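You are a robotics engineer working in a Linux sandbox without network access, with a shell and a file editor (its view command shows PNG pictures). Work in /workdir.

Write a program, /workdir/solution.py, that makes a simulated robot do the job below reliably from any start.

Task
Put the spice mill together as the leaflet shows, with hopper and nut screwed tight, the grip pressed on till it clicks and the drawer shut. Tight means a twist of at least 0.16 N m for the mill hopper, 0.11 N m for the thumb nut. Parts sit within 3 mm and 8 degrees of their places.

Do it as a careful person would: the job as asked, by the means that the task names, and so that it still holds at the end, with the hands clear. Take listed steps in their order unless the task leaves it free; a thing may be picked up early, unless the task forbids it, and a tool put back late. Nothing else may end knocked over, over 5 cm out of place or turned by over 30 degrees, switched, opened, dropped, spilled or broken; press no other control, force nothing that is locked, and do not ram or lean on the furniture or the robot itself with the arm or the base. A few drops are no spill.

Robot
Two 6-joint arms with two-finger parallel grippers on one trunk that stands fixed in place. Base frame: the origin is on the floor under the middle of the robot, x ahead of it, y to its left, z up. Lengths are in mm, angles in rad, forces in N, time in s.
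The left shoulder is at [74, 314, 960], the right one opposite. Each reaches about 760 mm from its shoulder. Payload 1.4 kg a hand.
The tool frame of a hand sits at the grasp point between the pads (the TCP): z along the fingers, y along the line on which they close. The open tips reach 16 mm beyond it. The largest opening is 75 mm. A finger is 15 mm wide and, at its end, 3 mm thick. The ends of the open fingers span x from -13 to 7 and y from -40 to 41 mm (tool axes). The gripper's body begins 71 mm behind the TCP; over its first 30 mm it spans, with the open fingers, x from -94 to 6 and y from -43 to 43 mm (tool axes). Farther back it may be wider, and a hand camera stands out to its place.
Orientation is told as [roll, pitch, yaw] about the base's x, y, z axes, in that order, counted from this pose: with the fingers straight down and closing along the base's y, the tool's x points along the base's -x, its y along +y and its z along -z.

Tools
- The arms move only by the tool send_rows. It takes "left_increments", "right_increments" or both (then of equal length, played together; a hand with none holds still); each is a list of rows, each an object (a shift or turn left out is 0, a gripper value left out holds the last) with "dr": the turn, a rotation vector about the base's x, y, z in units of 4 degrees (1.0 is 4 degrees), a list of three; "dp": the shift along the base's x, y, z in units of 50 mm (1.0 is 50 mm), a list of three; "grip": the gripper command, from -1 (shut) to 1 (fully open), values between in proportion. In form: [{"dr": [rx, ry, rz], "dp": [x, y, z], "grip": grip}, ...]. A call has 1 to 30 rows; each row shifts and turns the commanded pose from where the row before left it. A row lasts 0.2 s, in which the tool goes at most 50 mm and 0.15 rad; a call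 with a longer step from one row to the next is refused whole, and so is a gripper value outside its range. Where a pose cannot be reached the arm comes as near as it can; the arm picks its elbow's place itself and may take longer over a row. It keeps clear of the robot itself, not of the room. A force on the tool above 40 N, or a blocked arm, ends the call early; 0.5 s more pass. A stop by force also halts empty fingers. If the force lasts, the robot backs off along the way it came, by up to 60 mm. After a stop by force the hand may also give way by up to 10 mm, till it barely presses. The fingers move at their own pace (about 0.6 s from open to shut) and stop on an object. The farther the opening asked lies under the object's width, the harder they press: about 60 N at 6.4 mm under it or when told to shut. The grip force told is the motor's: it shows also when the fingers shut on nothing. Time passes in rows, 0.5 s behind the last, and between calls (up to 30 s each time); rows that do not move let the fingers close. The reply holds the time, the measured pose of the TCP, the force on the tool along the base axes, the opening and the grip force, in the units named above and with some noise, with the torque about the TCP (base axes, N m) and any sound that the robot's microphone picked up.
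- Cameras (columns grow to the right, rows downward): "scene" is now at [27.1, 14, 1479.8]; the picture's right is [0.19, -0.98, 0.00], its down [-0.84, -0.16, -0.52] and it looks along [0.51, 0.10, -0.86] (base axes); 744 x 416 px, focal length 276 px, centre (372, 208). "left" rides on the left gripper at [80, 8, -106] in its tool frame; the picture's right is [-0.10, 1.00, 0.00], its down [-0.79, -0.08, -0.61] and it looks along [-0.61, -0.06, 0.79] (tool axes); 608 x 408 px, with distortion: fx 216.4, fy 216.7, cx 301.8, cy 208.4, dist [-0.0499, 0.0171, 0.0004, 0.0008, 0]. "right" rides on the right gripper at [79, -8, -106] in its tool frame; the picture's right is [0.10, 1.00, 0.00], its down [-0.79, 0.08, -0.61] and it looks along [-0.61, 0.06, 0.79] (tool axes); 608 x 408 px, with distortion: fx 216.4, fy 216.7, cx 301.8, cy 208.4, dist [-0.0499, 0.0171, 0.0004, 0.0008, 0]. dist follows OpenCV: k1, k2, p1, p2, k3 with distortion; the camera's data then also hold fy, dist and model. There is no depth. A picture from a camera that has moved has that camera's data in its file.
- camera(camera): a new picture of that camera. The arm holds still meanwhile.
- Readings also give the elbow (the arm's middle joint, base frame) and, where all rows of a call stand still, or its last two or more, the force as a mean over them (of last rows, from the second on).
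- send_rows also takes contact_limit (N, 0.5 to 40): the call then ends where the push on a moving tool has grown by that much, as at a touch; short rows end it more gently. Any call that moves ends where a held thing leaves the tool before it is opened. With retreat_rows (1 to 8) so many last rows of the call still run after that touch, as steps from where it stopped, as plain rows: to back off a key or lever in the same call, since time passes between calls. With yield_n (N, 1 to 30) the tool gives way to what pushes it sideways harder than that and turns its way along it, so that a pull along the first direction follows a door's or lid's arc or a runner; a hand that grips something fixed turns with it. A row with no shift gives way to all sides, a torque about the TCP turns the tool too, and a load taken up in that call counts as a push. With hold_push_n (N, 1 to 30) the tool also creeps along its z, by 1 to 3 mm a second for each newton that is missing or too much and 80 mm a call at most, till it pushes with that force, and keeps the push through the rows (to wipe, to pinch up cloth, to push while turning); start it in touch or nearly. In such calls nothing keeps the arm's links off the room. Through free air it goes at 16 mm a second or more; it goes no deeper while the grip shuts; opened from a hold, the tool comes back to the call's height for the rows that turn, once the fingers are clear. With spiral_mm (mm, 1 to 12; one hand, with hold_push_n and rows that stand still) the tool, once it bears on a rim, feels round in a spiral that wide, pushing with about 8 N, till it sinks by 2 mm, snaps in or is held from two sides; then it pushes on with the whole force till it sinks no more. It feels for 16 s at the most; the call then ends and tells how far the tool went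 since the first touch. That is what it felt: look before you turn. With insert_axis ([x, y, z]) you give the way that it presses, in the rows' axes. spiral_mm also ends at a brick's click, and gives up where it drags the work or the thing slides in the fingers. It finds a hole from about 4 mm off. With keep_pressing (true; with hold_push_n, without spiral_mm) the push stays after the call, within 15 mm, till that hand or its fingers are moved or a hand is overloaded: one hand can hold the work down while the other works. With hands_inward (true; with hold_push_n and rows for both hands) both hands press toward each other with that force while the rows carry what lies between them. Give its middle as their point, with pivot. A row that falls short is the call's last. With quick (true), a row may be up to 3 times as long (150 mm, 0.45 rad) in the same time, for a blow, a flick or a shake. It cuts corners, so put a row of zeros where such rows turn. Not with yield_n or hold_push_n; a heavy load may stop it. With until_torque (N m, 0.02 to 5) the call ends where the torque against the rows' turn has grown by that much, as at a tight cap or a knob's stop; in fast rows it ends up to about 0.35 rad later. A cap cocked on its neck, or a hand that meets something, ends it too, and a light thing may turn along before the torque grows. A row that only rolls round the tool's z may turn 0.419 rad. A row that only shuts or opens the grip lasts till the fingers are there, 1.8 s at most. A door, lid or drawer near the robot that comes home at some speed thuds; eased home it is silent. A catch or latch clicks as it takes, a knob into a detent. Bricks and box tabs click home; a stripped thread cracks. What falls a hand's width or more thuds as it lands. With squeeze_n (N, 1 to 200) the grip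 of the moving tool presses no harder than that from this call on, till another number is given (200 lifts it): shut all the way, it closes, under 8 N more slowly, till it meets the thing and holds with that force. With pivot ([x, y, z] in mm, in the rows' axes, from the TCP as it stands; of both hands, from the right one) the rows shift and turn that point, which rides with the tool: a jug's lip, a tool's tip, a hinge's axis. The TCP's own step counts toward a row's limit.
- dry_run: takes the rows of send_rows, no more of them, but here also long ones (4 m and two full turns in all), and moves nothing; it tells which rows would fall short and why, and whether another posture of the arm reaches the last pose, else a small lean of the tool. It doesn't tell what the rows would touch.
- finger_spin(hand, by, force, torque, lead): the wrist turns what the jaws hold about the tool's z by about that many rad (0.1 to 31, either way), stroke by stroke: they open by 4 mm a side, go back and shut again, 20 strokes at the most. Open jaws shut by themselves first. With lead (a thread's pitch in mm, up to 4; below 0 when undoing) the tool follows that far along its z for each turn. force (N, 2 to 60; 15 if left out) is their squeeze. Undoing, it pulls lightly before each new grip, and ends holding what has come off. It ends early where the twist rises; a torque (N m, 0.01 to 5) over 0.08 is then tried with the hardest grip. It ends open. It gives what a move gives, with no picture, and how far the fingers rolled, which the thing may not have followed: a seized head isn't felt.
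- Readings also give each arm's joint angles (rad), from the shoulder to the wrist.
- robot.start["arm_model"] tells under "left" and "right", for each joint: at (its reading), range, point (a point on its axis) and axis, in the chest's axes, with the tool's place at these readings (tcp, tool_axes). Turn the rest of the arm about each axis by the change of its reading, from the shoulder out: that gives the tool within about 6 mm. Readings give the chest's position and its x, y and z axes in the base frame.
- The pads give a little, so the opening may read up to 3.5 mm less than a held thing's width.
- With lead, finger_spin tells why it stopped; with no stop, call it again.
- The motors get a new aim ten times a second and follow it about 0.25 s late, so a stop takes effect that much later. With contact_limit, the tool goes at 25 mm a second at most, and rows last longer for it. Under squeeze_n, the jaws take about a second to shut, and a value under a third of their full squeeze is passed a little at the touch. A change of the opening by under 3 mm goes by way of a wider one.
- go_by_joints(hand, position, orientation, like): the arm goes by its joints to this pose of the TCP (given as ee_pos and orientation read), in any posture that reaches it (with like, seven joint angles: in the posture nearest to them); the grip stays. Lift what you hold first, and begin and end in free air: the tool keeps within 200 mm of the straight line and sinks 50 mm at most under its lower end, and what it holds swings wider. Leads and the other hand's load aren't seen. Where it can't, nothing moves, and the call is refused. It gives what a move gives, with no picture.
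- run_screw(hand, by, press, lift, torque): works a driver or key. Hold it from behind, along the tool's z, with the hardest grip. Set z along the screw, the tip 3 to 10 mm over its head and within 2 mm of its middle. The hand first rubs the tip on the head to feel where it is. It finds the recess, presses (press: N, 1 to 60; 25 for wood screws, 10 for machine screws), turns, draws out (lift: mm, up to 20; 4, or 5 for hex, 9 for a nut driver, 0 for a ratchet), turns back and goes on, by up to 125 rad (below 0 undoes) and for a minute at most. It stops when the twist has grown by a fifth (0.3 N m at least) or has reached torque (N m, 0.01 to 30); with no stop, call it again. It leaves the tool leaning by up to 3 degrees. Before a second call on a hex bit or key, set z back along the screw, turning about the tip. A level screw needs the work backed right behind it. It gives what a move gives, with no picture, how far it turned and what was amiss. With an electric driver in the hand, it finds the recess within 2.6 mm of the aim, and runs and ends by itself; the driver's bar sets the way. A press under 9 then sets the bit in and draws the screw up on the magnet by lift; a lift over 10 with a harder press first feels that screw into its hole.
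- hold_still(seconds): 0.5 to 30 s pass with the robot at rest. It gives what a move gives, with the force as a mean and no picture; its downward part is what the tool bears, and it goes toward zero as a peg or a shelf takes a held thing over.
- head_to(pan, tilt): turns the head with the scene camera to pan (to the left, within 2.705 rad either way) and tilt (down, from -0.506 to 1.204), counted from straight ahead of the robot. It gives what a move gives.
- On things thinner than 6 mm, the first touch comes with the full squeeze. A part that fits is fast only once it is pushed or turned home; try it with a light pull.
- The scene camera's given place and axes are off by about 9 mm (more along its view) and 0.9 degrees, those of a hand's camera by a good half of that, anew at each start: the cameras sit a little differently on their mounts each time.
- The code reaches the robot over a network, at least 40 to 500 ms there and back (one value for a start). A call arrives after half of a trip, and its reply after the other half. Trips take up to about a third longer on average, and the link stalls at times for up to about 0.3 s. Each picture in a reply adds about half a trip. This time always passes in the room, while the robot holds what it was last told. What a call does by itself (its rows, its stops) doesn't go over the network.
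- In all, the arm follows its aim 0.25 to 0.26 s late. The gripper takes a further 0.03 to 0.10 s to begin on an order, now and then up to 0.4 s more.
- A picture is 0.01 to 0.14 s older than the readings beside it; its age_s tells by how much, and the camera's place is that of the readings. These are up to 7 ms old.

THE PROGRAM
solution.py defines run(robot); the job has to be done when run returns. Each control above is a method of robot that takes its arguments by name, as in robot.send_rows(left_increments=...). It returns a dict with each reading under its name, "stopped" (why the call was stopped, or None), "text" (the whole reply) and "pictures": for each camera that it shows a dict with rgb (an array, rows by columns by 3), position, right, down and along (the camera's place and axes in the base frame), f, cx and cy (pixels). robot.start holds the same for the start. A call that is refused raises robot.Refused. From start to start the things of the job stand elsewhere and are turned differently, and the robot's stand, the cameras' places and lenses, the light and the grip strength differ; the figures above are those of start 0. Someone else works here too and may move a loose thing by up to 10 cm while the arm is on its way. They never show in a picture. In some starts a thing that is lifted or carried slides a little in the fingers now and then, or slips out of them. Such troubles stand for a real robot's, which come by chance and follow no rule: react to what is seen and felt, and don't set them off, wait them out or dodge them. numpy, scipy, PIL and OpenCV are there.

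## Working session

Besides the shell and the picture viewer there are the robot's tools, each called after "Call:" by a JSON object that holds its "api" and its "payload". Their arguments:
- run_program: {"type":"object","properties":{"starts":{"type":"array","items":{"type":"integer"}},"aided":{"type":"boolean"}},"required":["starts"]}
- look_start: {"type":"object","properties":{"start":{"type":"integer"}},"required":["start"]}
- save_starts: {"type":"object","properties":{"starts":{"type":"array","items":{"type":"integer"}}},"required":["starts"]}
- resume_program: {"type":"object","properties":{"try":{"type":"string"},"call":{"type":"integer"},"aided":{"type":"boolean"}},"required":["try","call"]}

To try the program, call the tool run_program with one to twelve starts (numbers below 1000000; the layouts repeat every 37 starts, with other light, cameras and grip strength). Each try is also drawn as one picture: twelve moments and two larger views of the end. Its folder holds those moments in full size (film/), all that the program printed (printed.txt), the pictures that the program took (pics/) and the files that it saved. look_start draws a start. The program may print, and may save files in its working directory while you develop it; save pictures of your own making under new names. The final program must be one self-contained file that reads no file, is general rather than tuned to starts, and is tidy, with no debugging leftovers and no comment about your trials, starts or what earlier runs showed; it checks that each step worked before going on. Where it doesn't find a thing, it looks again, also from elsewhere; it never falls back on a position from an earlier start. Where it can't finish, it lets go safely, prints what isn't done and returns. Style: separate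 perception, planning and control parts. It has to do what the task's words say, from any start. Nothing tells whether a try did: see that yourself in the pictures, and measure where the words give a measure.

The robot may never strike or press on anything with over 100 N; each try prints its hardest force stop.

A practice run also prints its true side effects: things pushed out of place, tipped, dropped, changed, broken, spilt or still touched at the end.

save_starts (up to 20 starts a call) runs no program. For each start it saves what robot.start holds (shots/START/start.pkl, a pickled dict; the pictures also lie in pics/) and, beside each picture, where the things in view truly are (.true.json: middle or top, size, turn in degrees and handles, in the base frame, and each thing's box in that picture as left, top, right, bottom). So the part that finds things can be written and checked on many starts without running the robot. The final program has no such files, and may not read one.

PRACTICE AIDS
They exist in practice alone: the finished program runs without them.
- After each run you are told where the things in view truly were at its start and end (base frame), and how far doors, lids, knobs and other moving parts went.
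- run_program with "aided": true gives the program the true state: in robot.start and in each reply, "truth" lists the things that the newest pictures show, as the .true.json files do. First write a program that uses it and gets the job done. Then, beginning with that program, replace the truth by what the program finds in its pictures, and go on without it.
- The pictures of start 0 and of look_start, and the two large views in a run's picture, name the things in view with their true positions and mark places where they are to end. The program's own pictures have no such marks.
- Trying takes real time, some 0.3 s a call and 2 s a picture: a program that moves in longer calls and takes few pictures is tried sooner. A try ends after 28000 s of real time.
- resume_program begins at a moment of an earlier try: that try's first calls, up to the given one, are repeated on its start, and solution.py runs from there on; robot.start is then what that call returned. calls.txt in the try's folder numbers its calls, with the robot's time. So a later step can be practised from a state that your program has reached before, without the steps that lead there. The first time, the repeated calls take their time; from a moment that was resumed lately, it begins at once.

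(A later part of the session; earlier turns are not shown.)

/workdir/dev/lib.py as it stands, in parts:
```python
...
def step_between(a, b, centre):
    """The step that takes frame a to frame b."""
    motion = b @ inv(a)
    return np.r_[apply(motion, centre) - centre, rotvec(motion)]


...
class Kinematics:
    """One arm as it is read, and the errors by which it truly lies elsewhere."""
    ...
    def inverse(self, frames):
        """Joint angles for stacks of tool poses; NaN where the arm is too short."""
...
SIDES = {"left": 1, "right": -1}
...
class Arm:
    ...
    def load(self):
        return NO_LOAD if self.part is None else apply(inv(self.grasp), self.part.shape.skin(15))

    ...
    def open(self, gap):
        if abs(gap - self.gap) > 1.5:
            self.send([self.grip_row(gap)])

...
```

```bash
cd /workdir && awk '/MOVE hopper/{p=1} p' runs/028_start99/log.txt | grep -v '^[3]' | grep -v tighten | cut -c3-190 | head -90
```

```text
 382s c220 #57 MOVE hopper left mount hold (0, 0, 38) pitch 53>75 gap 75 cost 3.3 to [583.  -4. 829.]
 388s c223 #58 close hopper 0.83 (0.83) at [573. 331. 777.] tilt 22 |true err [-5.   2.5  2.6] tilt 22
 393s c227 #58 picked gap 57.3 miss [ 1.4 -1.4  0. ]
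 400s c232 #59 held 0.90 [-0.6  1.5 -0.8] [ 0.2 -1.8 -0.2]; wide 0.90 [-0.8  1.7 -0.8] [ 0.1 -1.9  0.4] |true err [-2.2  1.8  4.9] tilt 1 own tilt 1.7
 400s c232 #59 mill 0.00 [0. 0. 0.] [0. 0. 0.]
 400s c232 #59 mill 0.28 [ 9.1 -2.9 27.2] [0.02 0.02 2.33]
 400s c232 #59 SETBACK the mill is not where it was
 407s c236 #60 held 0.86 [ 1.9 -0.8  0.5] [0.1 0.  0. ]; wide 0.86 [ 1.9 -0.9  0.5] [-0.7 -0.  -0.1] |true err [-10.    9.3   4.1] tilt 89 own tilt 89.5
 413s c242 #61 close hopper 0.50 (0.44) at [484. 121. 781.] tilt 92 |true err [-22.6  26.2   1.1] tilt 90
 413s c242 #61 RIVAL hopper 0.77 (0.83) at [496. 102. 784.] tilt 90 |true err [-10.8   7.9   3.8] tilt 90
 418s c244 #62 mill in scene 0.73 [-5.5  2.7 -4.2] -2.2
 418s c244 #62 REFIND CASE 0.73
 426s c247 #63 MOVE hopper left mount hold (0, 0, 38) pitch -30>60 gap 75 cost 5.0 to [581.  -3. 829.]
 438s c251 #64 close hopper 0.74 (0.83) at [498. 103. 783.] tilt 91 |true err [-2.   1.8  3.2] tilt 90
 442s c254 #64 picked gap 56.6 miss [ 1.  -0.1  1.1]
 453s c260 #65 held 0.88 [-1.7  1.  -0.1] [-0.  -0.1 -0.1]; wide 0.88 [-1.9  1.  -0. ] [-0.  -0.5 -0.5] |true err [ 0.9 -0.8  4.1] tilt 179 own tilt 0.1
 453s c260 #65 mill 0.88 [ 1.  -1.1  2.2] [-0.01 -0.01 -0.07]
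 459s c265 #65   lower 0.0 0.0: 50.4 F [-0.3, -0.4, 0.0]
 459s c266 #66 held 0.85 [-0.1 -0.8  0.8] [-0.3 -0.5  0.1]; wide 0.85 [-0.  -0.9  0.9] [-0.3 -0.6 -0.9] |true err [0.4 1.2 4.4] tilt 179 own tilt 0.9
 459s c266 #66 mill 0.63 [-0.1  1.   3.5] [-0.   -0.07  0.58]
 459s c266 #66   seen at [ 2.7 -3.1 49.8]
 465s c271 #66   lower 0.0 0.0: 2.6 F [-1.5, 0.2, -0.6]
 465s c271 #66 strokes -1.12 1.05
 469s c272 #66   stroke 0.18 h -0.3 M 0.00 
 485s c279 #66   stroke 0.52 h 5.9 M 0.01 
 494s c283 #66   stroke 0.59 h 2.0 M -0.02 STOP
 497s c286 #66   felt [0.08, 0.09, 0.02]
 500s c287 #66   stroke 0.87 h 14.2 M 0.07 
 515s c293 #66   stroke 1.21 h 8.7 M -0.01 
 530s c299 #66   stroke 1.56 h 5.9 M 0.07 
 542s c304 #66   stroke 1.76 h -2.4 M 0.03 
 546s c305 #66   stroke 1.90 h -2.5 M 0.01 
 567s c310 #66   stroke 2.24 h -0.4 M 0.03 
 589s c315 #66   stroke 2.59 h -3.7 M 0.02 
 611s c320 #66   stroke 2.93 h -2.9 M -0.01 
 632s c325 #66   stroke 3.28 h -0.4 M 0.00 
 647s c329 #66   stroke 3.43 h -2.6 M -0.01 STOP
 650s c332 #66   felt [0.06, 0.04, 0.0]
 655s c333 #66   stroke 3.62 h -4.8 M 0.05 
 676s c338 #66   stroke 3.97 h -6.9 M -0.01 
 689s c342 #66   stroke 4.07 h -5.1 M 0.00 STOP
 692s c345 #66   felt [0.05, 0.08, 0.02]
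 700s c346 #66   stroke 4.31 h -3.4 M -0.01 
 715s c350 #66   stroke 4.46 h -1.5 M -0.03 STOP
 717s c353 #66   felt [0.09, 0.01, 0.08]
 723s c354 #66   stroke 4.66 h -0.6 M 0.04 
 724s c355 #66 SETBACK the hopper doesn't get tight
 733s c360 #67 mill in scene 0.74 [ 2.7 -0.9  0.1] -0.1
 733s c360 #67 MOVE hopper left mount hold (0, 0, 38) pitch 60>60 gap 75 cost 3.2 to [581.  -3. 829.]
 740s c363 #68 close hopper 0.62 (0.63) at [581.  -2. 857.] tilt 1 |true err [-0.6  0.9  3.4] tilt 178
 744s c367 #68 picked gap 57.3 miss [ 0.6  1.5 -0.3]
 744s c367 #68 strokes -1.05 1.05
 752s c368 #68   stroke 4.82 h -1.2 M 0.06 
 774s c376 #68   stroke 5.16 h -1.1 M 0.03 
 796s c381 #68   stroke 5.49 h 2.3 M 0.05 
 818s c386 #68   stroke 5.82 h 2.2 M 0.00 
 838s c393 #68   stroke 6.16 h -2.4 M 0.01 
 859s c398 #68   stroke 6.49 h -1.2 M 0.03 
 880s c403 #68   stroke 6.82 h -0.1 M 0.00 
 902s c408 #68   stroke 7.16 h 1.6 M -0.01 
 922s c413 #68   stroke 7.49 h 0.9 M 0.00 
 923s c414 #68 SETBACK the hopper doesn't get tight
 933s c419 #69 held 0.84 [-2.8  1.1 -1.6] [-0.1  0.8 -0.1]; wide 0.84 [-3.1  1.2 -1.5] [-0.2  0.5 -0.6] |true err [-2.2  1.4  5.5] tilt 178 own tilt 2.8
 944s c425 #70 mill in scene 0.72 [ 2.9 -0.9  0. ] -0.2
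 944s c425 #70 MOVE hopper left mount hold (0, 0, 38) pitch 60>60 gap 75 cost 3.2 to [581.  -3. 829.]
 952s c428 #71 close hopper 0.54 (0.38) at [444.  -9. 772.] tilt 0 |true err [-2.5  1.4 -5.2] tilt 180
 952s c428 #71 RIVAL hopper 0.63 (0.61) at [444. -14. 780.] tilt 90 |true err [-2.4 -4.5  3. ] tilt 180
 960s c431 #72 mill in scene 0.73 [ 4.4 -0.9 -2. ] 0.3
 960s c431 #72 MOVE hopper right ASIDE hold (0, 0, 38) pitch 30>120 gap 75 cost 6.7 to [428.  54. 781.]
 967s c434 #73 close hopper 0.44 (0.35) at [443. -12. 782.] tilt 87 |true err [-3.7 -2.4  5.5] tilt 180
 967s c434 #73 RIVAL hopper 0.71 (0.65) at [446. -11. 779.] tilt 0 |true err [-0.2 -1.   1.8] tilt 180
 973s c436 #74 mill in scene 0.73 [ 2.8 -0.9  0. ] -0.2
 973s c436 #74 MOVE hopper right mount hold (0, 0, 38) pitch 60>60 gap 75 cost 3.2 to [581.  -3. 829.]
 979s c438 #75 close hopper 0.79 (0.74) at [444. -10. 780.] tilt 1 |true err [-2.5 -0.3  3.3] tilt 180
 985s c442 #75 picked gap 56.6 miss [-1.2 -0.8 -2.4]
 991s c447 #76 held 0.88 [0.1 0.5 0.4] [ 0.1 -0.5 -0. ]; wide 0.87 [0.1 0.4 0.4] [ 0.2 -0.7 -2.4] |true err [ 2.  -1.8  3.4] tilt 179 own tilt 0.8
 991s c447 #76 mill 0.76 [ 3.2 -1.8  2.1] [-0.01 -0.01 -0.49]
1000s c455 #76   lower 0.0 0.0: 10.1 F [-5.7, -4.4, 3.9]
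1000s c456 #77 held 0.79 [-0.2 -0.3  0.6] [-0.1  1.1  0. ]; wide 0.79 [-0.1 -0.2  0.5] [-0.3  1.3  0.3] |true err [-0.8  0.6  1.8] tilt 180 own tilt 0.3
1000s c456 #77 mill 0.63 [-0.4 -0.2  1.4] [-0.06  0.15 -0.01]
1000s c456 #77   seen at [ 5.6  0.7 11.4]
1006s c461 #77   lower 0.0 0.0: 2.2 F [1.0, -0.7, -2.1]
1006s c461 #77 strokes -1.05 1.05
1009s c462 #77   stroke 0.17 h -1.6 M 0.03 
1022s c467 #77   stroke 0.50 h -1.4 M 0.00 
1033s c472 #77   stroke 0.65 h 1.0 M -0.02 STOP
1036s c475 #77   felt [0.03, 0.07, 0.09]
1038s c476 #77   stroke 0.83 h 0.3 M 0.00 
1052s c482 #77   stroke 1.17 h -1.0 M 0.02 
1064s c486 #77   stroke 1.50 h -0.3 M -0.01 
```

```bash
cd /workdir && awk '/MOVE/{p=1} p' runs/028_start77/log.txt | grep -v '^[3]' | cut -c3-200 | head -100; echo; grep -B6 -A14 'cover slipped' runs/028_start75/log.txt | cut -c3-200; cat runs/028_start91/log.txt | cut -c3-200
```

```text
  97s c46 #16 MOVE drawer left mount hold (0, 10, 26) pitch 15>15 gap 74 cost 2.5 to [256. 108. 763.]
 126s c49 #17 close drawer 0.74 (0.71) at [304. -11. 777.] tilt 0 |true err [ 0.3 -4.3  2.6] tilt 0 dyaw -0.4
 131s c52 #17 picked gap 56.4 miss [-0.3  0.4  1.6]
 136s c54 #17 STOP stopped in row 8 (left hand): the held thing left the tool; the commanded pose is now the measured one heard None
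 136s c54 #17 SETBACK the drawer slipped out of the fingers
 141s c59 #18 find drawer 0.43 (0.36) at [213.  47. 771.] tilt 0 |true err [  3.9 -44.  -42.5] tilt 64 dyaw 76.4
 145s c62 #19 find drawer 0.56 (0.49) at [ 236. -469.  761.] tilt 0 |true err [  27.  -559.4  -51.8] tilt 64 dyaw 119.5
 152s c64 #20 mill in scene 0.85 [ 0.5 -0.2 -1.6] 0.0
 152s c64 #20 MOVE drawer right ASIDE hold (0, 10, 26) pitch -15>-15 gap 74 cost 6.4 to [ 267. -114.  752.]
 157s c66 #21 close drawer 0.32 (0.31) at [ 237. -470.  762.] tilt 0 |true err [  27.9 -560.1  -50.6] tilt 63 dyaw 118.5
 157s c66 #21 RIVAL drawer 0.54 (0.41) at [ 269. -552.  762.] tilt 0 |true err [  59.3 -642.7  -50.9] tilt 63 dyaw 130.8
 162s c69 #22 find drawer NONE
 166s c72 #23 find drawer NONE
 170s c74 #24 find drawer 0.48 (0.43) at [185. 152. 762.] tilt 0 |true err [-24.5  61.5 -50.9] tilt 63 dyaw -11.1
 175s c76 #25 find drawer 0.58 (0.46) at [ 332. -413.  766.] tilt 0 |true err [ 122.3 -503.6  -47.5] tilt 63 dyaw -153.8
 181s c78 #26 mill in scene 0.85 [ 0.4 -0.1 -1.6] 0.0
 181s c78 #26 MOVE drawer right ASIDE hold (0, 10, 26) pitch 30>30 gap 74 cost 5.2 to [ 320. -115.  752.]
 187s c80 #27 close drawer 0.32 (0.25) at [ 332. -412.  764.] tilt 0 |true err [ 121.9 -502.8  -48.7] tilt 62 dyaw -155.1
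 187s c80 #27 RIVAL drawer 0.42 (0.36) at [ 291. -460.  762.] tilt 0 |true err [  81.  -550.4  -51.4] tilt 62 dyaw 84.5
 191s c82 #28 find drawer NONE
 193s c84 #29 find drawer NONE
 196s c86 #30 find drawer 0.63 (0.67) at [ 95. 942. 762.] tilt 0 |true err [-115.8  851.9  -51.1] tilt 62 dyaw -55.6
 202s c88 #31 mill in scene 0.85 [ 0.5 -0.1 -1.6] -0.0
 202s c88 #31 MOVE drawer left ASIDE hold (0, 10, 26) pitch 45>45 gap 74 cost 7.1 to [268.  27. 752.]
 209s c90 #32 close drawer 0.43 (0.30) at [ 95. 943. 762.] tilt 0 |true err [-115.6  851.4  -50.7] tilt 61 dyaw -56.9
 211s c92 #33 find drawer NONE
 214s c94 #34 find drawer NONE
 219s c96 #35 find drawer 0.38 (0.36) at [152. 776. 762.] tilt 0 |true err [-58.3 684.2 -50.5] tilt 60 dyaw -67.8
 223s c98 #36 find drawer 0.38 (0.36) at [152. 776. 762.] tilt 0 |true err [-58.3 684.2 -50.5] tilt 59 dyaw -68.8
 228s c101 #37 find drawer NONE
 232s c104 #38 find drawer 0.54 (0.53) at [ 313. -406.  762.] tilt 0 |true err [  85.5 -503.2  -12.1] tilt 0 dyaw 18.0
 238s c107 #39 find drawer 0.81 (0.77) at [228.  95. 775.] tilt 0 |true err [ 0.  -2.4  1. ] tilt 0 dyaw -0.6
 245s c109 #40 mill in scene 0.85 [ 0.5 -0.1 -1.6] 0.0
 245s c109 #40 MOVE drawer left mount hold (0, 10, 26) pitch 0>0 gap 74 cost 4.8 to [256. 108. 763.]
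 251s c111 #41 close drawer 0.56 (0.59) at [228.  94. 775.] tilt 0 |true err [ 0.  -3.7  1. ] tilt 0 dyaw -0.5
 257s c115 #41 picked gap 55.9 miss [ 0.6 -1.   0.4]
 260s c119 #42 held 0.73 [0.5 0.6 0.1] [ 0.1 -0.   0.1]; wide 0.73 [0.5 0.7 0.1] [ 0.2 -0.   0. ] |true err [ 1.8 -3.5  1.9] tilt 0 dyaw 0.0 own tilt 0.3
 260s c119 #42 mill 0.73 [-0.1 -2.7  1.3] [-0.02  0.    0.26]
 267s c121 #42 drawer out 65.4 way 7 F [-1.4, 0.3, 0.5]
 283s c129 #43 mill 0.79 [ 1.  -0.5  1.8] [-0.04  0.21  0.06]
 283s c129 #43 knob right gap 34 p0 left 0: seen 0.54 [   1.9 -118.6   10.9], thought out 65.4
 289s c135 #43 SETBACK the fingers met something on their way down
 294s c140 #44 mill 0.75 [ 1.1 -0.9  1.4] [-0.03  0.16 -0.06]
 294s c140 #44 knob right gap 34 p0 left 0: seen 0.57 [  -1.7 -117.5   11.4], thought out 65.4
 300s c146 #44 SETBACK the fingers met something on their way down
 304s c151 #45 mill 0.42 [-0.4  0.2 -1. ] [-0.02  0.01 -0.18]
 304s c151 #45 mill 0.52 [-5.5  0.5 -1.2] [-0.04 -0.09 -0.1 ]
 304s c151 #45 knob right gap 34 p0 left 0: seen 0.54 [  -4.1 -111.7    5.6], thought out 65.4
 308s c155 #45 STOP stopped in row 1 (right hand): the arm was blocked (hand on something outside); the commanded pose is now the measured one heard None
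 308s c155 #45 SETBACK the right arm stopped: stopped in row 1 (right hand): the arm was blocked (hand on something outside); the commanded pose is now the measured one
 308s c155 #45 ABORT setbacks
 317s c158 #45 END cpu 65 rss 264

 431s c241 #52   still grip 0.55
 431s c241 #52   still thumb nut 0.18
 431s c241 #52 MOVE cover left mount hold (0, 0, 18) pitch 30>30 gap 39 cost 0.3 to [489. 172. 874.]
 435s c243 #53 close cover 0.75 (0.69) at [338. 485. 762.] tilt 0 |true err [2.7 2.2 0.5] tilt 0
 440s c248 #53 picked gap 21.0 miss [-0.7  0.6  0.2]
 442s c250 #53 STOP stopped in row 2 (left hand): the held thing left the tool; the commanded pose is now the measured one heard None
 442s c250 #53 SETBACK the cover slipped out of the fingers
 447s c255 #54 find cover 0.85 (0.82) at [333. 482. 762.] tilt 0 |true err [-0.3  2.1  0.3] tilt 0
 450s c257 #55 mill in scene 0.77 [ 2.9  0.7 -1.9] 0.0
 450s c257 #55   still crank 0.33
 450s c257 #55   still collar 0.40
 450s c257 #55   still grip 0.55
 450s c257 #55   still thumb nut 0.18
 450s c257 #55   still cover 0.75
 450s c257 #55 MOVE cover left mount hold (0, 0, 18) pitch 30>30 gap 39 cost 0.3 to [489. 172. 874.]
 455s c260 #56 close cover 0.74 (0.69) at [336. 482. 763.] tilt 0 |true err [2.4 2.4 0.7] tilt 0
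 460s c264 #56 picked gap 20.7 miss [-0.8 -0.5  0.1]
 467s c269 #57 held 0.73 [ 0.1 -0.3  0.1] [ 0.  -0.1 -0. ]; wide 0.74 [ 0.5 -0.3 -0.2] [ 0.1 -0.4  0. ] |true err [ 3.4 -0.5  2.7] tilt 0 own tilt 0.2
 467s c269 #57 mill 0.68 [1.6 0.4 2.5] [0.04 0.1  0.08]
 472s c273 #57   lower 0.0 0.0: -1.0 F [-0.9, 0.1, 2.7]
 475s c276 #58 mill 0.65 [ 0.8 -1.3  2.4] [ 0.12  0.17 -0.38]
   5s c3 #0 board 0.83 case 0.81
  11s c5 #1 cal left 0.85
  16s c8 #2 cal left 0.86
  22s c11 #3 cal left 0.80
  27s c15 #4 cal left 0.82
  33s c18 #5 cal left 0.82
  45s c21 #6 cal right 0.83
  49s c24 #7 cal right 0.81
  58s c27 #7 END cpu 7 rss 221
```

View /workdir/runs/028_start77/film.png

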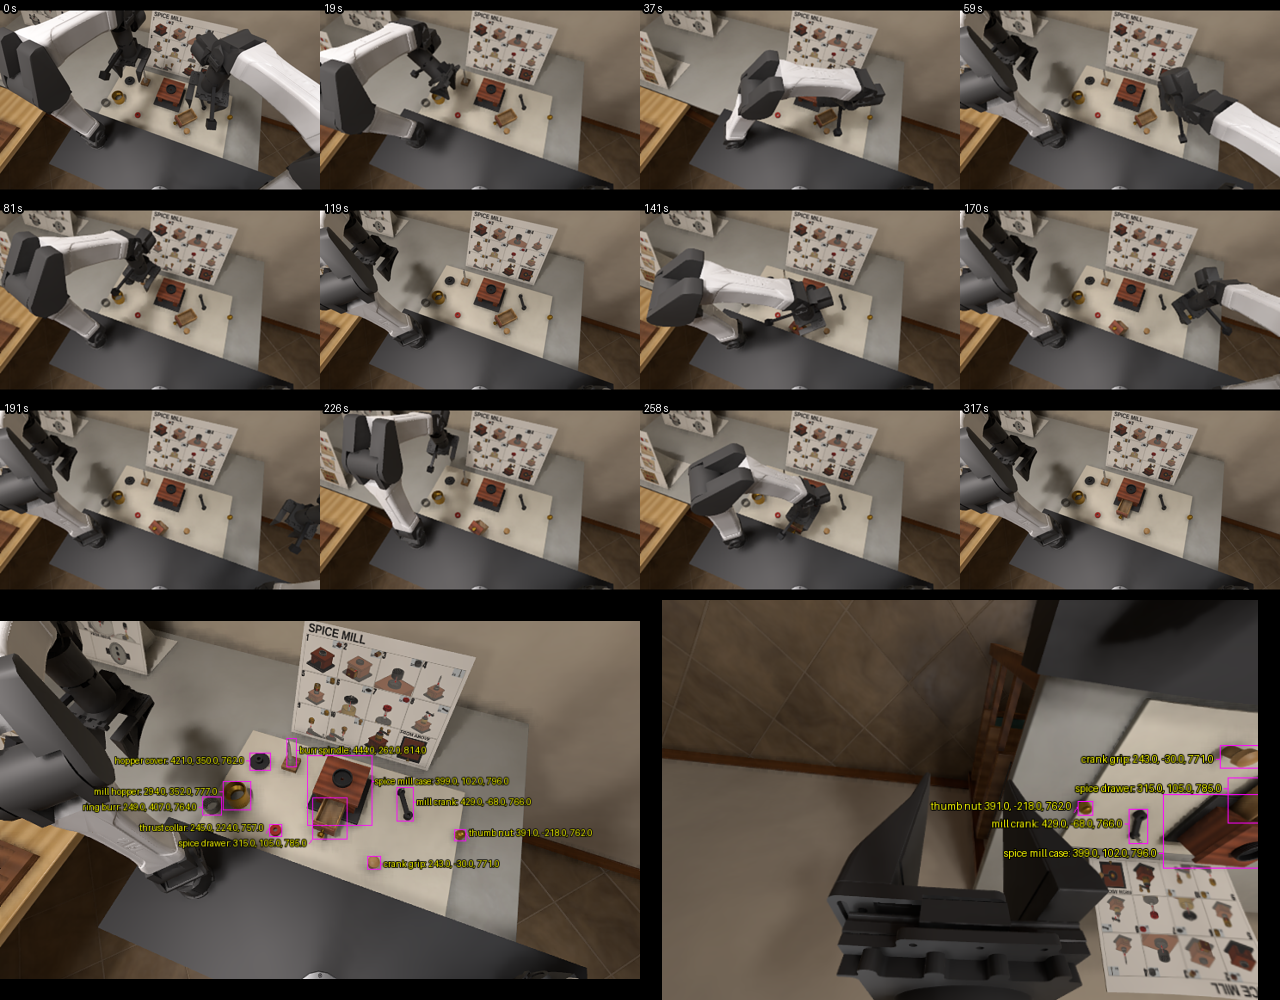

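```bash
cd /workdir/dev && cat > cl.py <<'EOF'
"""cl.py run arm c0 c1 : calls"""
from lib import *
import pickle,sys
np.set_printoptions(precision=1,suppress=True,linewidth=200)
def calls(run):
    o=[]
    with open(f'/workdir/runs/{run}/calls.pkl','rb') as f:
        while True:
            try: o.append(pickle.load(f))
            except EOFError: return o
if __name__=='__main__':
    run,h,a,b=sys.argv[1:5];k=Kinematics(np.array([60.,300*SIDES[h],960]),np.eye(4))
    for c in calls(run):
        if int(a)<=c['c']<=int(b):
            d=c[h];s=step_between(d['cmd'],d['pose'],d['cmd'][:3,3])
            print(c['c'],'%.0f'%c['t'],d['pose'][:3,3],'q',np.degrees(k.inverse(d['pose'])).round().astype(int),'off',s[:3],np.degrees(s[3:]),'F',d['F'],'Mz',d['M'][2],'gap',d['gap'],(d['part'] or '')[:4])
EOF
python3 cl.py 028_start77 right 122 158; python3 cl.py 028_start91 right 18 27; sed -n '125,140p' ../runs/028_start77/calls.txt | cut -c1-250
```

```text
122 268 [ 227.6 -484.7 1003.2] q [-43   5  95  83   2  38] off [ 3.  -0.5 -1.8] [-0.1 -0.2 -0.5] F [0.8, 0.2, -1.6] Mz 0.0 gap 74.8 
123 270 [ 227.6 -484.7 1003.2] q [-43   5  95  83   2  38] off [ 3.  -0.5 -1.8] [-0.1 -0.2 -0.5] F [1.0, -1.3, -0.3] Mz 0.01 gap 74.8 
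124 273 [ 227.6 -484.6 1003.2] q [-43   5  95  83   2  38] off [ 3.  -0.4 -1.8] [-0.1 -0.2 -0.5] F [0.0, 0.1, 0.1] Mz 0.02 gap 74.8 
125 275 [ 227.2 -484.8 1003.3] q [-43   5  95  83   2  38] off [ 2.6 -0.6 -1.7] [-0.1 -0.2 -0.5] F [-0.1, 0.8, -0.2] Mz 0.0 gap 74.8 
126 276 [ 227.1 -485.1 1003.3] q [-43   5  95  83   2  38] off [ 2.5 -0.9 -1.7] [-0.3 -0.1 -0.2] F [0.2, -0.4, 0.5] Mz 0.0 gap 54.8 
127 280 [ 413.1 -154.1  940.6] q [27 25 82 71  3 73] off [1.7 0.  0.2] [-0.1 -0.2 -0.4] F [1.6, 1.1, 1.4] Mz -0.05 gap 54.8 
128 283 [266.5  83.2 836.8] q [67 44 77 62  2 91] off [-0.2 -1.8 -0.6] [-0.   0.2 -0.6] F [-1.2, -1.5, -0.4] Mz 0.02 gap 54.8 
130 284 [266.8  84.4 836.8] q [67 44 77 62  2 91] off [ 0.1 -0.6 -0.6] [ 0.3  0.  -0.4] F [-0.2, -0.3, 0.2] Mz 0.03 gap 34.0 
131 286 [266.7  82.6 817.8] q [67 45 80 58  2 92] off [2.6 2.1 6.9] [ 0.8 -0.3 -0.5] F [1.3, 1.6, 5.6] Mz 0.0 gap 33.8 
132 286 [266.3  82.8 817.4] q [67 45 80 58  2 91] off [3.3 2.7 9.2] [ 0.9 -0.3 -0.1] F [-0.5, 1.1, 7.4] Mz -0.02 gap 33.8 
133 287 [266.   82.6 816.5] q [67 45 80 58  2 91] off [ 3.7  2.7 10.9] [ 1.  -0.5 -0. ] F [-1.9, -2.7, 6.8] Mz 0.0 gap 33.8 
134 288 [266.5  83.4 814.9] q [67 45 80 57  1 91] off [ 5.   4.  31.3] [ 1.  -2.  -0.4] F [-1.5, -0.9, 14.9] Mz 0.01 gap 33.5 
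135 289 [266.7  84.  814.1] q [67 45 80 57  1 91] off [ 5.2  6.  41.8] [ 1.1 -2.9 -0.4] F [-3.9, -0.8, 19.0] Mz -0.06 gap 33.5 
136 290 [264.9  79.1 814.9] q [67 45 80 58  1 90] off [ 3.4  1.1 42.6] [ 0.1 -2.6 -0.9] F [-3.7, -1.4, 18.6] Mz 0.0 gap 49.1 
137 292 [266.4  79.6 855.6] q [67 43 74 67  1 91] off [ 2.7 -0.3 -4.6] [-0.4 -0.8 -0.3] F [-0.5, 0.2, -1.2] Mz -0.02 gap 49.7 
138 293 [266.2  80.3 856. ] q [67 43 74 66  1 91] off [ 2.5  0.4 -4.2] [ 0.1 -0.5 -0.3] F [1.6, 3.6, -1.0] Mz 0.01 gap 54.5 
139 294 [269.7  86.7 839.9] q [67 44 76 62  2 91] off [3.  1.7 2.5] [ 0.4 -0.4 -0.5] F [-0.2, -0.4, 0.6] Mz 0.0 gap 54.5 
141 295 [269.5  86.1 839.9] q [67 44 76 63  2 91] off [2.8 1.1 2.5] [ 0.2 -0.4 -0.5] F [-0.6, -0.3, 0.2] Mz -0.02 gap 33.5 
142 297 [265.4  86.8 817.2] q [67 46 78 59  2 91] off [ 3.8  1.4 11.8] [ 0.6 -0.9 -0.5] F [-0.4, -1.8, 5.9] Mz 0.01 gap 33.5 
143 297 [266.9  86.2 817.3] q [67 46 78 59  2 91] off [ 4.   1.1 14.2] [ 0.6 -1.  -0.6] F [-1.1, -1.7, 5.5] Mz 0.02 gap 33.5 
144 298 [266.3  86.7 817. ] q [67 46 78 59  2 91] off [ 4.7  1.  16.7] [ 0.5 -1.5 -0.5] F [-0.5, -1.3, 7.2] Mz 0.03 gap 33.5 
145 299 [267.3  87.1 815.1] q [67 46 78 58  2 91] off [ 4.6  2.7 37. ] [ 0.7 -1.7 -0.4] F [-2.4, -1.2, 16.0] Mz 0.04 gap 33.2 
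146 300 [267.4  87.8 813.7] q [67 46 79 57  1 91] off [ 5.7  4.2 46.9] [ 1.  -2.6 -0.5] F [-4.2, -3.6, 20.3] Mz 0.03 gap 32.9 
147 301 [265.3  82.6 814.4] q [67 45 79 58  1 90] off [ 3.6 -1.  47.6] [-0.1 -2.8 -0.9] F [-4.9, -6.5, 18.2] Mz 0.02 gap 48.6 
148 302 [265.5  82.7 814.8] q [67 45 79 58  1 90] off [  2.1  -2.8 -39.5] [ 0.1 -1.3 -0.4] F [-3.7, -3.9, 16.2] Mz 0.0 gap 48.6 
149 303 [264.7  80.6 814.9] q [67 45 79 59  1 90] off [  1.3  -4.9 -39.4] [-0.4 -1.1 -0.5] F [-4.1, -5.4, 16.6] Mz 0.03 gap 54.0 
150 304 [261.5  80.8 807.7] q [67 46 81 57  1 90] off [ -5.2  -4.2 -29.7] [-0.8 -0.4 -0.2] F [-6.9, -4.1, 20.0] Mz 0.07 gap 54.0 
152 305 [265.1  89.5 806.9] q [67 45 81 55  2 91] off [ -1.6   4.5 -30.5] [ 1.3 -1.1  0.3] F [-5.6, -5.2, 20.5] Mz 0.03 gap 33.5 
153 306 [263.4  91.3 804.7] q [68 48 77 57  2 90] off [ -2.5  -3.4 -14.7] [-0.2 -1.2 -0.5] F [-8.8, -9.4, 27.6] Mz 0.06 gap 32.9 
154 307 [263.2  90.1 799.5] q [68 49 77 58  2 90] off [-3.5 -4.   4. ] [-0.7 -1.2 -1. ] F [-11.4, -11.0, 35.4] Mz 0.09 gap 32.7 
155 308 [266.3  88.1 820.4] q [68 47 76 60  0 89] off [-1.3 -6.9 33.9] [-1.6 -3.  -1.7] F [0.1, 1.0, 0.4] Mz 0.0 gap 34.0 
156 309 [262.7  89.7 810.8] q [68 47 77 59  1 89] off [-3.6  1.6 -9.6] [0.6 1.4 0.3] F [-0.9, -0.2, 0.6] Mz -0.02 gap 50.0 
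157 311 [262.6  93.1 857.3] q [67 45 70 68  4 92] off [ -2.8   1.  -25.1] [0.2 1.6 0.5] F [0.3, 2.2, -0.8] Mz -0.04 gap 50.0 
158 317 [ 223.8 -483.9  983.7] q [-44   2 101  77   4  40] off [ -0.8   0.3 -21.3] [ 0.  -2.5  0.7] F [0.2, -0.9, -0.2] Mz 0.02 gap 50.0 
19 39 [ 221.9 -501.7 1007.4] q [-44   4  95  82   0  44] off [ 1.9 -1.7 -2.6] [-0.2  0.3 -0.1] F [1.3, 0.1, -0.5] Mz 0.03 gap 75.1 
20 45 [358.4 115.1 935.3] q [54 27 89 23 -1 -1] off [-0.5 -3.3  2.3] [-0.1  0.1  0. ] F [-0.1, -0.3, 1.3] Mz -0.01 gap 75.1 
22 46 [358.5 115.  935.3] q [54 27 89 23  0  0] off [-0.4 -3.4  2.3] [-0.   0.1  0.2] F [-0.3, -0.1, 0.2] Mz -0.01 gap 49.9 
23 49 [297.2  93.5 970.9] q [ 70  45  48  84 -45 -68] off [ 1.2 -0.4  1.3] [0.1 0.1 0.3] F [0.8, -0.6, -0.6] Mz 0.02 gap 49.9 
25 51 [298.5  92.4 969. ] q [ 70  45  48  83 -45 -68] off [ 2.5 -1.5 -0.6] [-0.   0.2  0.1] F [-1.5, -5.2, -1.2] Mz 0.02 gap 24.9 
26 52 [297.3  93.4 969.9] q [ 70  45  48  84 -44 -68] off [ 1.3 -0.5  0.3] [0.  0.2 0.2] F [-0.8, -1.1, 0.1] Mz -0.03 gap 40.9 
27 58 [ 216.6 -491.2 1011.1] q [-41   3  95  84  -3  44] off [ 1.3 -0.2 -0.3] [-0.5  0.2 -0.3] F [1.6, -0.6, 1.2] Mz -0.02 gap 40.9 
125 275.1 s send_rows
126 276.1 s send_rows
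127 280.4 s send_rows
128 282.9 s send_rows
129 283.1 s camera
130 284.5 s send_rows
131 285.5 s send_rows
132 286.4 s send_rows
133 287.2 s send_rows
134 288.2 s send_rows
135 289.0 s send_rows
136 290.0 s send_rows
137 291.8 s send_rows
138 293.1 s send_rows
139 293.9 s send_rows
140 294.0 s camera
```

```bash
cd /workdir/dev && python3 rp.py ../v/a.png 3 600 full 028_start77:18,19,21,30,38,43,44,45,20
```

```text
(no output)
```

View /workdir/v/a.png

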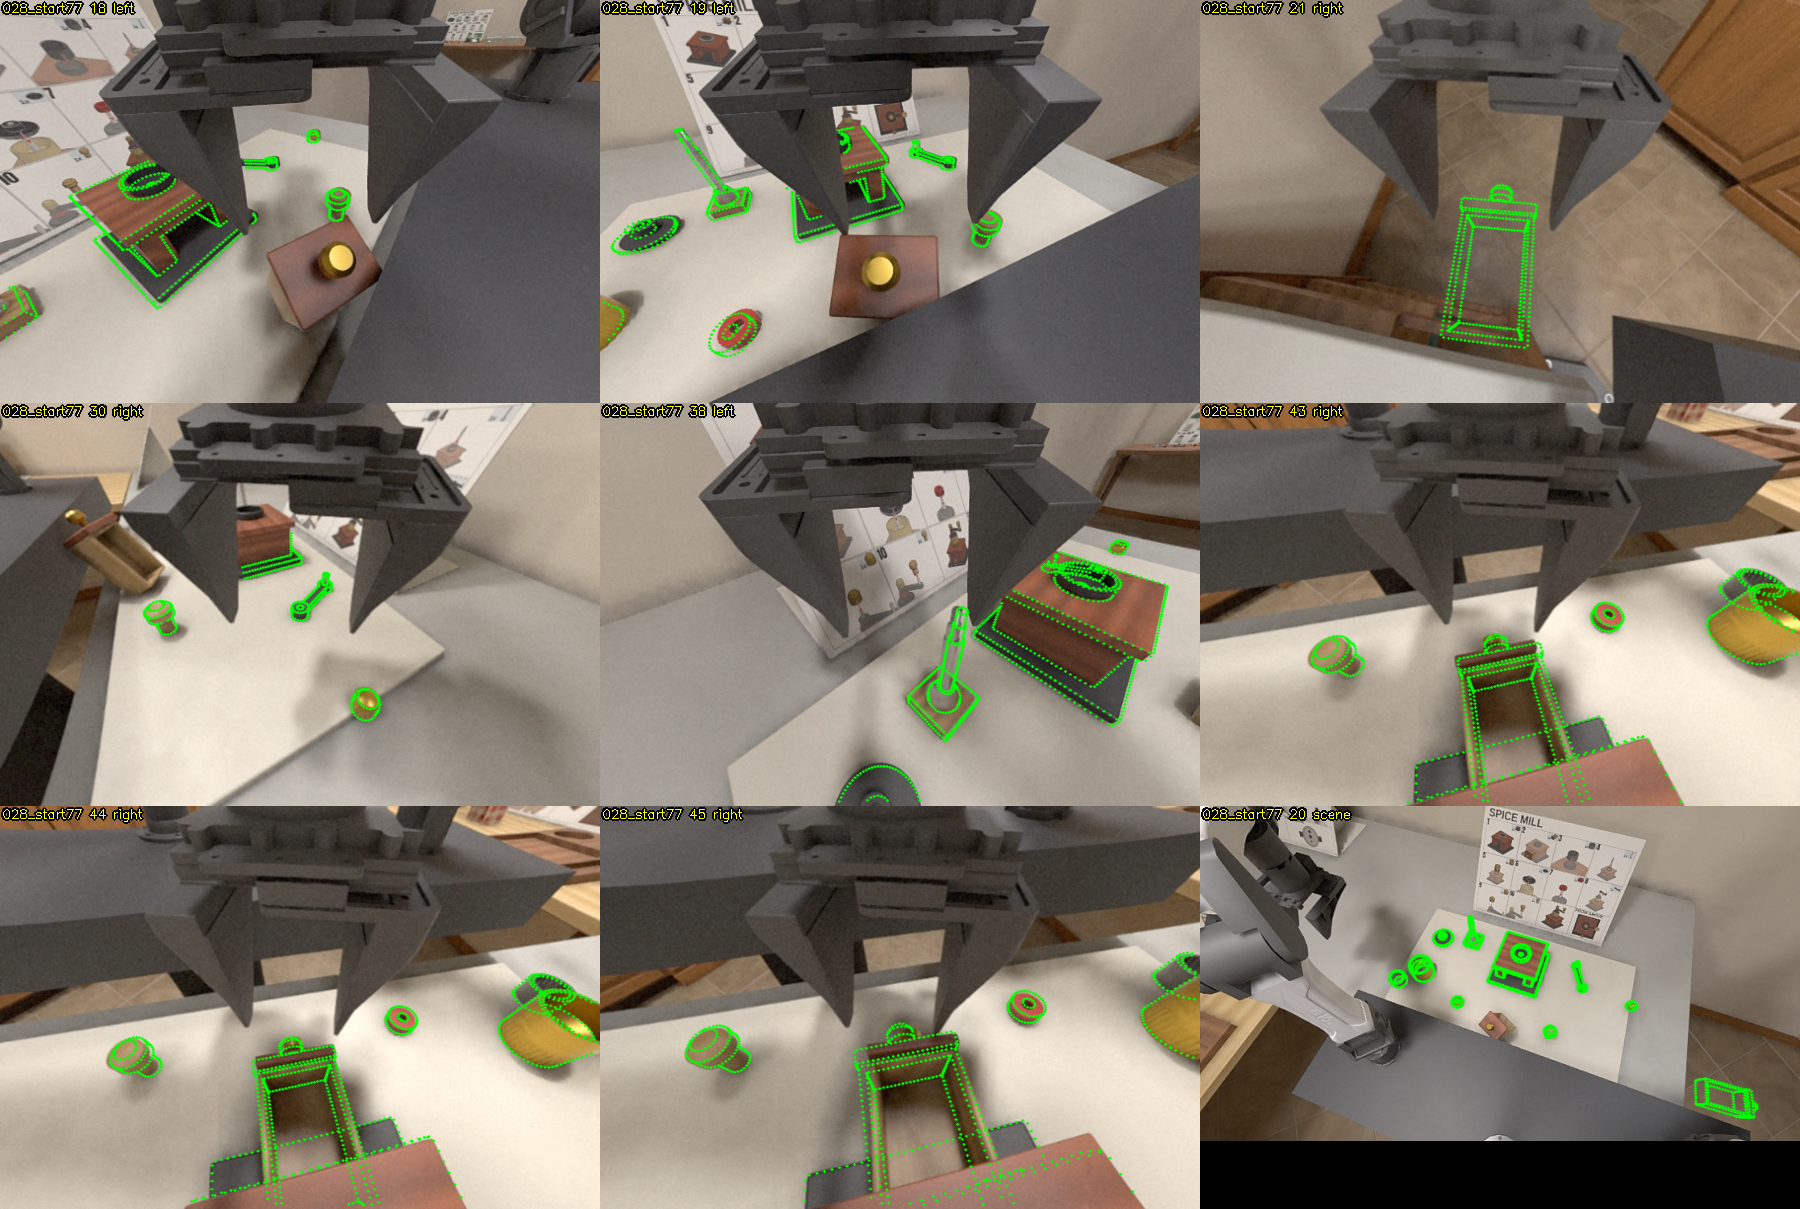

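```bash
cd /workdir/dev && python3 - <<'EOF'
from cl import *
np.set_printoptions(precision=2,suppress=True)
for c in calls('028_start77'):
    if c['c'] in (130,131,133,134,135,136,145,146,147,150,152,153,154):
        d=c['right'];print(c['c'],d['pose'][:3,3],d['F'],d['M'],d['pose'][:3,0],d['pose'][:3,2], 'left',c['left']['pose'][:3,3])
EOF
ls ../runs/028_start77/film/; grep -n 'stand\|STAND' ../src/*.py | head
```

```text
130 [266.8  84.4 836.8] [-0.2, -0.3, 0.2] [-0.02, 0.02, 0.03] [ 0.92 -0.38 -0.04] [-0.05 -0.02 -1.  ] left [ 212.6  501.  1008.1]
131 [266.7  82.6 817.8] [1.3, 1.6, 5.6] [0.08, 0.02, 0.0] [ 0.93 -0.37 -0.04] [-0.05 -0.02 -1.  ] left [ 212.6  501.  1008.2]
133 [266.   82.6 816.5] [-1.9, -2.7, 6.8] [0.21, -0.09, 0.0] [ 0.93 -0.37 -0.04] [-0.05 -0.02 -1.  ] left [ 212.6  501.1 1008.2]
134 [266.5  83.4 814.9] [-1.5, -0.9, 14.9] [0.23, -0.13, 0.01] [ 0.92 -0.38 -0.02] [-0.03 -0.02 -1.  ] left [ 212.6  501.1 1008.2]
135 [266.7  84.  814.1] [-3.9, -0.8, 19.0] [0.24, -0.13, -0.06] [ 0.93 -0.38 -0.02] [-0.03 -0.02 -1.  ] left [ 212.6  501.1 1008.3]
136 [264.9  79.1 814.9] [-3.7, -1.4, 18.6] [0.35, -0.17, 0.0] [ 0.92 -0.38 -0.02] [-0.03 -0.04 -1.  ] left [ 212.6  501.1 1008.3]
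145 [267.3  87.1 815.1] [-2.4, -1.2, 16.0] [0.26, -0.12, 0.04] [ 0.93 -0.38 -0.03] [-0.05 -0.02 -1.  ] left [ 212.4  501.3 1008.4]
146 [267.4  87.8 813.7] [-4.2, -3.6, 20.3] [0.22, -0.14, 0.03] [ 0.92 -0.38 -0.02] [-0.03 -0.02 -1.  ] left [ 212.3  501.3 1008.4]
147 [265.3  82.6 814.4] [-4.9, -6.5, 18.2] [0.37, -0.19, 0.02] [ 0.92 -0.39 -0.01] [-0.03 -0.04 -1.  ] left [ 212.4  501.3 1008.4]
150 [261.5  80.8 807.7] [-6.9, -4.1, 20.0] [0.44, -0.23, 0.07] [ 0.92 -0.38 -0.03] [-0.04 -0.04 -1.  ] left [ 212.4  501.4 1008.5]
152 [265.1  89.5 806.9] [-5.6, -5.2, 20.5] [0.27, -0.18, 0.03] [ 0.93 -0.37 -0.03] [-0.03 -0.   -1.  ] left [ 212.4  501.4 1008.5]
153 [263.4  91.3 804.7] [-8.8, -9.4, 27.6] [0.47, -0.25, 0.06] [ 0.92 -0.39 -0.03] [-0.05 -0.03 -1.  ] left [ 212.4  501.4 1008.6]
154 [263.2  90.1 799.5] [-11.4, -11.0, 35.4] [0.57, -0.37, 0.09] [ 0.92 -0.39 -0.03] [-0.05 -0.04 -1.  ] left [ 212.4  501.4 1008.6]
00_0s.png
01_19s.png
02_37s.png
03_59s.png
04_81s.png
05_119s.png
06_141s.png
07_170s.png
08_191s.png
09_226s.png
10_258s.png
11_317s.png
../src/p2_models.py:18:# The case stands on its origin, under the mill's axis; the drawer goes in along its y.
../src/p3_perception.py:33:    """A picture, the pose it was taken from, and the parts of the robot that stand in it."""
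../src/p3_perception.py:183:    the pose keeps to its prior covariance and, if given, stays standing on the floor height."""
../src/p3_perception.py:262:def standing(shape, rotation, eye, ray, floor):
../src/p3_perception.py:263:    """The pose with this rotation that stands on the floor and has its middle on the ray."""
../src/p3_perception.py:325:            value, slid = window.match(standing(shape, rotation, eye, ray, floor))
../src/p3_perception.py:326:            here.append(Fit(standing(shape, rotation, eye, slid, floor), score=value * odds,
../src/p4_planning.py:13:# The robot's own stand: its plate, its mast, and the feet of the two arms.
../src/p4_planning.py:14:STAND = Shape(box((-300, 173), (-480, 480), (0, 843), UNKNOWN),
../src/p4_planning.py:79:        free = from_thing(STAND, np.eye(4))[:, :-5].min(1)
```

```bash
cd /workdir && awk '/MOVE/{p=1} /MOVE spindle/{exit} p' runs/028_start75/log.txt | grep -v '^[3]' | cut -c3-190; for s in 79 82 85 88 99 103 105 97; do echo "== $s";  awk '/MOVE drawer/{p=1} /MOVE ring burr .* mount/{exit} p' runs/028_start$s/log.txt | grep -E 'MOVE|out|SETB|REFIND|GONE|RIVAL|scene' | cut -c3-170; done
```

```text
  90s c46 #16 MOVE thumb nut left ASIDE hold (0, 0, 10) pitch 30>30 gap 41 cost 3.2 to [335. 253. 752.]
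 120s c49 #17 close thumb nut 0.83 (0.79) at [349. 237. 764.] tilt 0 |true err [-0.4 -0.8  1.5] tilt 0
 125s c53 #17 picked gap 22.4 miss [0.2 0.2 0.4]
 127s c56 #18 held 0.79 [-0.3  0.2  2.2] [-0.1 -0.3  0. ]; wide 0.80 [-2.3  0.2  3.3] [-0.2  0.3 -2.1] |true err [-0.   0.7  1.8] tilt 1 own tilt 0.4
 136s c62 #19 mill in scene 0.81 [ 0.6  0.4 -2.1] 0.3
 136s c62 #19 MOVE drawer left mount hold (0, 10, 26) pitch 15>15 gap 74 cost 1.8 to [324. 184. 763.]
 144s c65 #20 close drawer 0.65 (0.60) at [340.  21. 775.] tilt 0 |true err [-2.  -1.7  1.4] tilt 0 dyaw 0.1
 148s c68 #20 picked gap 56.0 miss [ 0.3 -1.   0.7]
 154s c73 #21 held 0.58 [ 1.  -0.   1.1] [-0.1 -0.1  0.5]; wide 0.58 [ 1.2 -0.   1. ] [-0.3 -0.2  0.5] |true err [-0.8  0.5  1.3] tilt 0 dyaw 0.6 own tilt 0.2
 154s c73 #21 mill 0.81 [1.5 0.2 0.9] [ 0.02  0.   -0.31]
 162s c76 #21 drawer out 49.8 way 8 F [-0.7, -0.1, -0.6]
 170s c82 #22 mill 0.69 [ 2.1 -1.1  1.1] [-0.07  0.01  0.12]
 170s c82 #22 knob left gap 34 p45 left 0: seen 0.60 [  -0.2 -103.2   13.1], thought out 49.8
 175s c86 #22 picked gap 16.5 miss [ 0.1 -0.5  0.1]
 178s c87 #22 pushed: out 11.6 F [-18.4, 1.9, 18.9]
 184s c93 #23 mill 0.65 [13.2 -0.8  1.6] [ 0.05  0.05 -0.51]
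 184s c93 #23 knob left gap 34 p45 left 0: seen 0.55 [  1.3 -73.7  12.1], thought out 11.6
 188s c97 #23 picked gap 16.5 miss [-0.5  0.1  0.7]
 191s c98 #23 pushed: out -1.0 F [-10.2, 0.4, 8.8]
 199s c103 #24 mill in scene 0.79 [10.6 -1.   4.6] 0.2
 199s c103 #24 REFIND CASE 0.79
 205s c106 #25 MOVE ring burr left mount hold (0, 0, 20) pitch 30>30 gap 60 cost 0.5 to [489. 172. 828.]
 212s c110 #26 close ring burr 0.46 (0.39) at [421. 324. 762.] tilt 0 |true err [-17.8   3.9  -1.9] tilt 0
 212s c110 #26 RIVAL ring burr 0.63 (0.62) at [441. 322. 765.] tilt 0 |true err [2.4 1.8 0.8] tilt 0
 216s c112 #27 mill in scene 0.79 [ 2.2  0.7 -2.1] 0.1
 216s c112 #27 MOVE ring burr left mount hold (0, 0, 20) pitch 30>30 gap 60 cost 0.5 to [489. 172. 828.]
 220s c114 #28 close ring burr 0.68 (0.68) at [440. 319. 764.] tilt 0 |true err [ 1.6 -1.4  0.3] tilt 0
 224s c117 #28 picked gap 40.9 miss [-0.4  0.9  0.2]
 229s c122 #29 held 0.66 [0.2 0.4 1.2] [0.  1.5 0. ]; wide 0.66 [0.9 0.3 0.7] [0.2 0.4 2.4] |true err [ 1.2 -0.4  1.7] tilt 0 own tilt 1.5
 229s c122 #29 mill 0.71 [0.7 0.6 1.5] [-0.03 -0.15  0.17]
 233s c125 #29   lower 0.0 0.0: 1.5 F [-4.9, 1.0, 6.7]
 235s c128 #30 mill 0.62 [0.5 0.7 1.9] [-0.06 -0.14  0.18]
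 235s c128 #30 VERIFY ring burr 0.42 off [ 0.5  0.9 -0.1] tilt 1.8 |true foot 76.0 (seat 76.3) tilt 0
 240s c130 #31 mill in scene 0.78 [ 1.1  0.4 -0. ] 0.3
== 79
 107s c45 #16 MOVE drawer right mount hold (0, 10, 26) pitch 15>15 gap 74 cost 2.4 to [364.  54. 763.]
 161s c58 #18 drawer out 51.4 way 8 F [-4.2, -6.5, 0.5]
 180s c65 #19 knob left gap 34 p45 left 0: seen 0.70 [   0.1 -105.2   10.9], thought out 51.4
 190s c70 #19 pushed: out 2.2 F [-7.4, 0.9, 5.1]
 200s c75 #20 mill in scene 0.79 [ 0.  -0.  -0.1] 0.1
== 82
 152s c61 #19 MOVE drawer right ASIDE hold (0, -2, 38) pitch 30>30 gap 30 cost 7.4 to [ 540. -266.  752.]
 183s c79 #22 mill in scene 0.77 [ 0.8  0.1 -2.2] -0.1
 183s c79 #22 MOVE drawer right mount hold (0, 10, 26) pitch 30>30 gap 74 cost 0.2 to [363. -12. 763.]
 219s c97 #24 drawer out 36.4 way 9 F [-1.6, -1.5, -0.3]
 227s c103 #25 knob right gap 34 p45 left 0: seen 0.66 [ -0.9 -90.7  13. ], thought out 36.4
 236s c108 #25 pushed: out 0.3 F [-9.5, -2.2, 5.1]
 246s c113 #26 mill in scene 0.76 [ 0.3  0.  -0.3] 0.0
== 85
  91s c45 #16 MOVE drawer right mount hold (0, 28, 26) pitch 24>15 gap 74 cost 3.8 to [555. -46. 763.]
 139s c58 #18 drawer out 61.7 way 7 F [3.4, 2.8, -1.2]
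 143s c63 #19 knob right gap 72 p15 left 46: seen 0.70 [  -2.  -115.5   10. ], thought out 61.7
 153s c71 #19 pushed: out 50.8 F [4.9, 2.7, -0.2]
 162s c77 #20 knob right gap 0 p30 left 0: seen 0.64 [  -1.2 -105.5   12.4], thought out 50.8
 170s c81 #20 pushed: out 2.1 F [3.3, -0.3, -0.4]
 177s c85 #21 mill in scene 0.85 [ 1.3 -0.3 -2.1] 0.0
== 88
  93s c45 #16 MOVE drawer left mount hold (0, 10, 26) pitch 15>15 gap 74 cost 1.6 to [359.   1. 763.]
 144s c58 #18 drawer out 51.1 way 8 F [-1.0, 1.7, -0.5]
 160s c65 #19 knob right gap 34 p45 left 0: seen 0.69 [  -0.3 -102.7   12.5], thought out 51.1
 169s c70 #19 pushed: out -0.5 F [-7.5, -2.8, 5.5]
 178s c75 #20 mill in scene 0.81 [ 1.8 -0.3 -2.1] -0.1
== 99
 134s c62 #19 MOVE drawer right ASIDE hold (0, 48, 26) pitch 45>45 gap 74 cost 6.5 to [441.  66. 752.]
 166s c80 #22 mill in scene 0.76 [ 0.8  0.2 -2.3] -0.2
 166s c80 #22 MOVE drawer left mount hold (0, 10, 26) pitch 30>30 gap 74 cost 0.2 to [431.   6. 763.]
 195s c95 #24 drawer out 37.8 way 9 F [-3.0, 1.6, -0.1]
 211s c102 #25 knob right gap 34 p45 left 0: seen 0.67 [ -0.7 -91.3  13. ], thought out 37.8
 219s c107 #25 pushed: out 1.5 F [-8.4, -1.7, 4.2]
 228s c112 #26 mill in scene 0.75 [ 1.6  0.1 -2.2] 0.1
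== 103
  94s c46 #16 MOVE drawer left mount hold (0, 10, 26) pitch 15>15 gap 74 cost 2.7 to [298. 147. 763.]
 147s c60 #19 drawer out 50.2 way 8 F [-0.7, 0.6, 0.2]
 164s c68 #20 knob right gap 34 p-15 left 0: seen 0.63 [  -1.9 -101.9   14.2], thought out 50.2
 173s c73 #20 pushed: out -1.5 F [-2.6, 3.9, 0.8]
 182s c77 #21 mill in scene 0.84 [ 1.5  0.4 -2. ] -0.1
== 105
  96s c45 #16 MOVE drawer right ASIDE hold (0, -2, 38) pitch 30>30 gap 30 cost 7.2 to [482. -48. 752.]
 143s c62 #19 mill in scene 0.83 [ 1.2 -0.  -2. ] 0.1
 143s c62 #19 MOVE drawer left mount hold (0, 10, 26) pitch 30>30 gap 74 cost 0.1 to [358. 144. 763.]
 174s c78 #21 drawer out 50.1 way 8 F [-0.8, 0.4, -2.0]
 181s c84 #22 knob left gap 34 p45 left 0: seen 0.68 [   0.5 -101.3   12.3], thought out 50.1
 190s c90 #22 pushed: out 1.5 F [-10.5, 0.9, 7.8]
 199s c95 #23 mill in scene 0.82 [ 0.3 -0.2 -0.1] 0.0
== 97
  97s c45 #16 MOVE drawer right mount hold (0, 28, 26) pitch 45>45 gap 74 cost 2.2 to [324. 162. 763.]
 135s c52 #19 mill in scene 0.86 [ 0.2  0.  -0.2] 0.2
 135s c52 #19 MOVE drawer right mount hold (0, 28, 26) pitch 45>45 gap 74 cost 2.3 to [324. 162. 763.]
 166s c66 #21 drawer out 50.5 way 8 F [-1.5, -2.9, -0.6]
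 183s c73 #22 knob left gap 34 p45 left 0: seen 0.69 [   1.6 -103.6   12.6], thought out 50.5
 192s c78 #22 pushed: out 1.3 F [-13.6, 1.6, 11.8]
 201s c83 #23 mill in scene 0.86 [ 1.5  0.3 -2.1] 0.2
```

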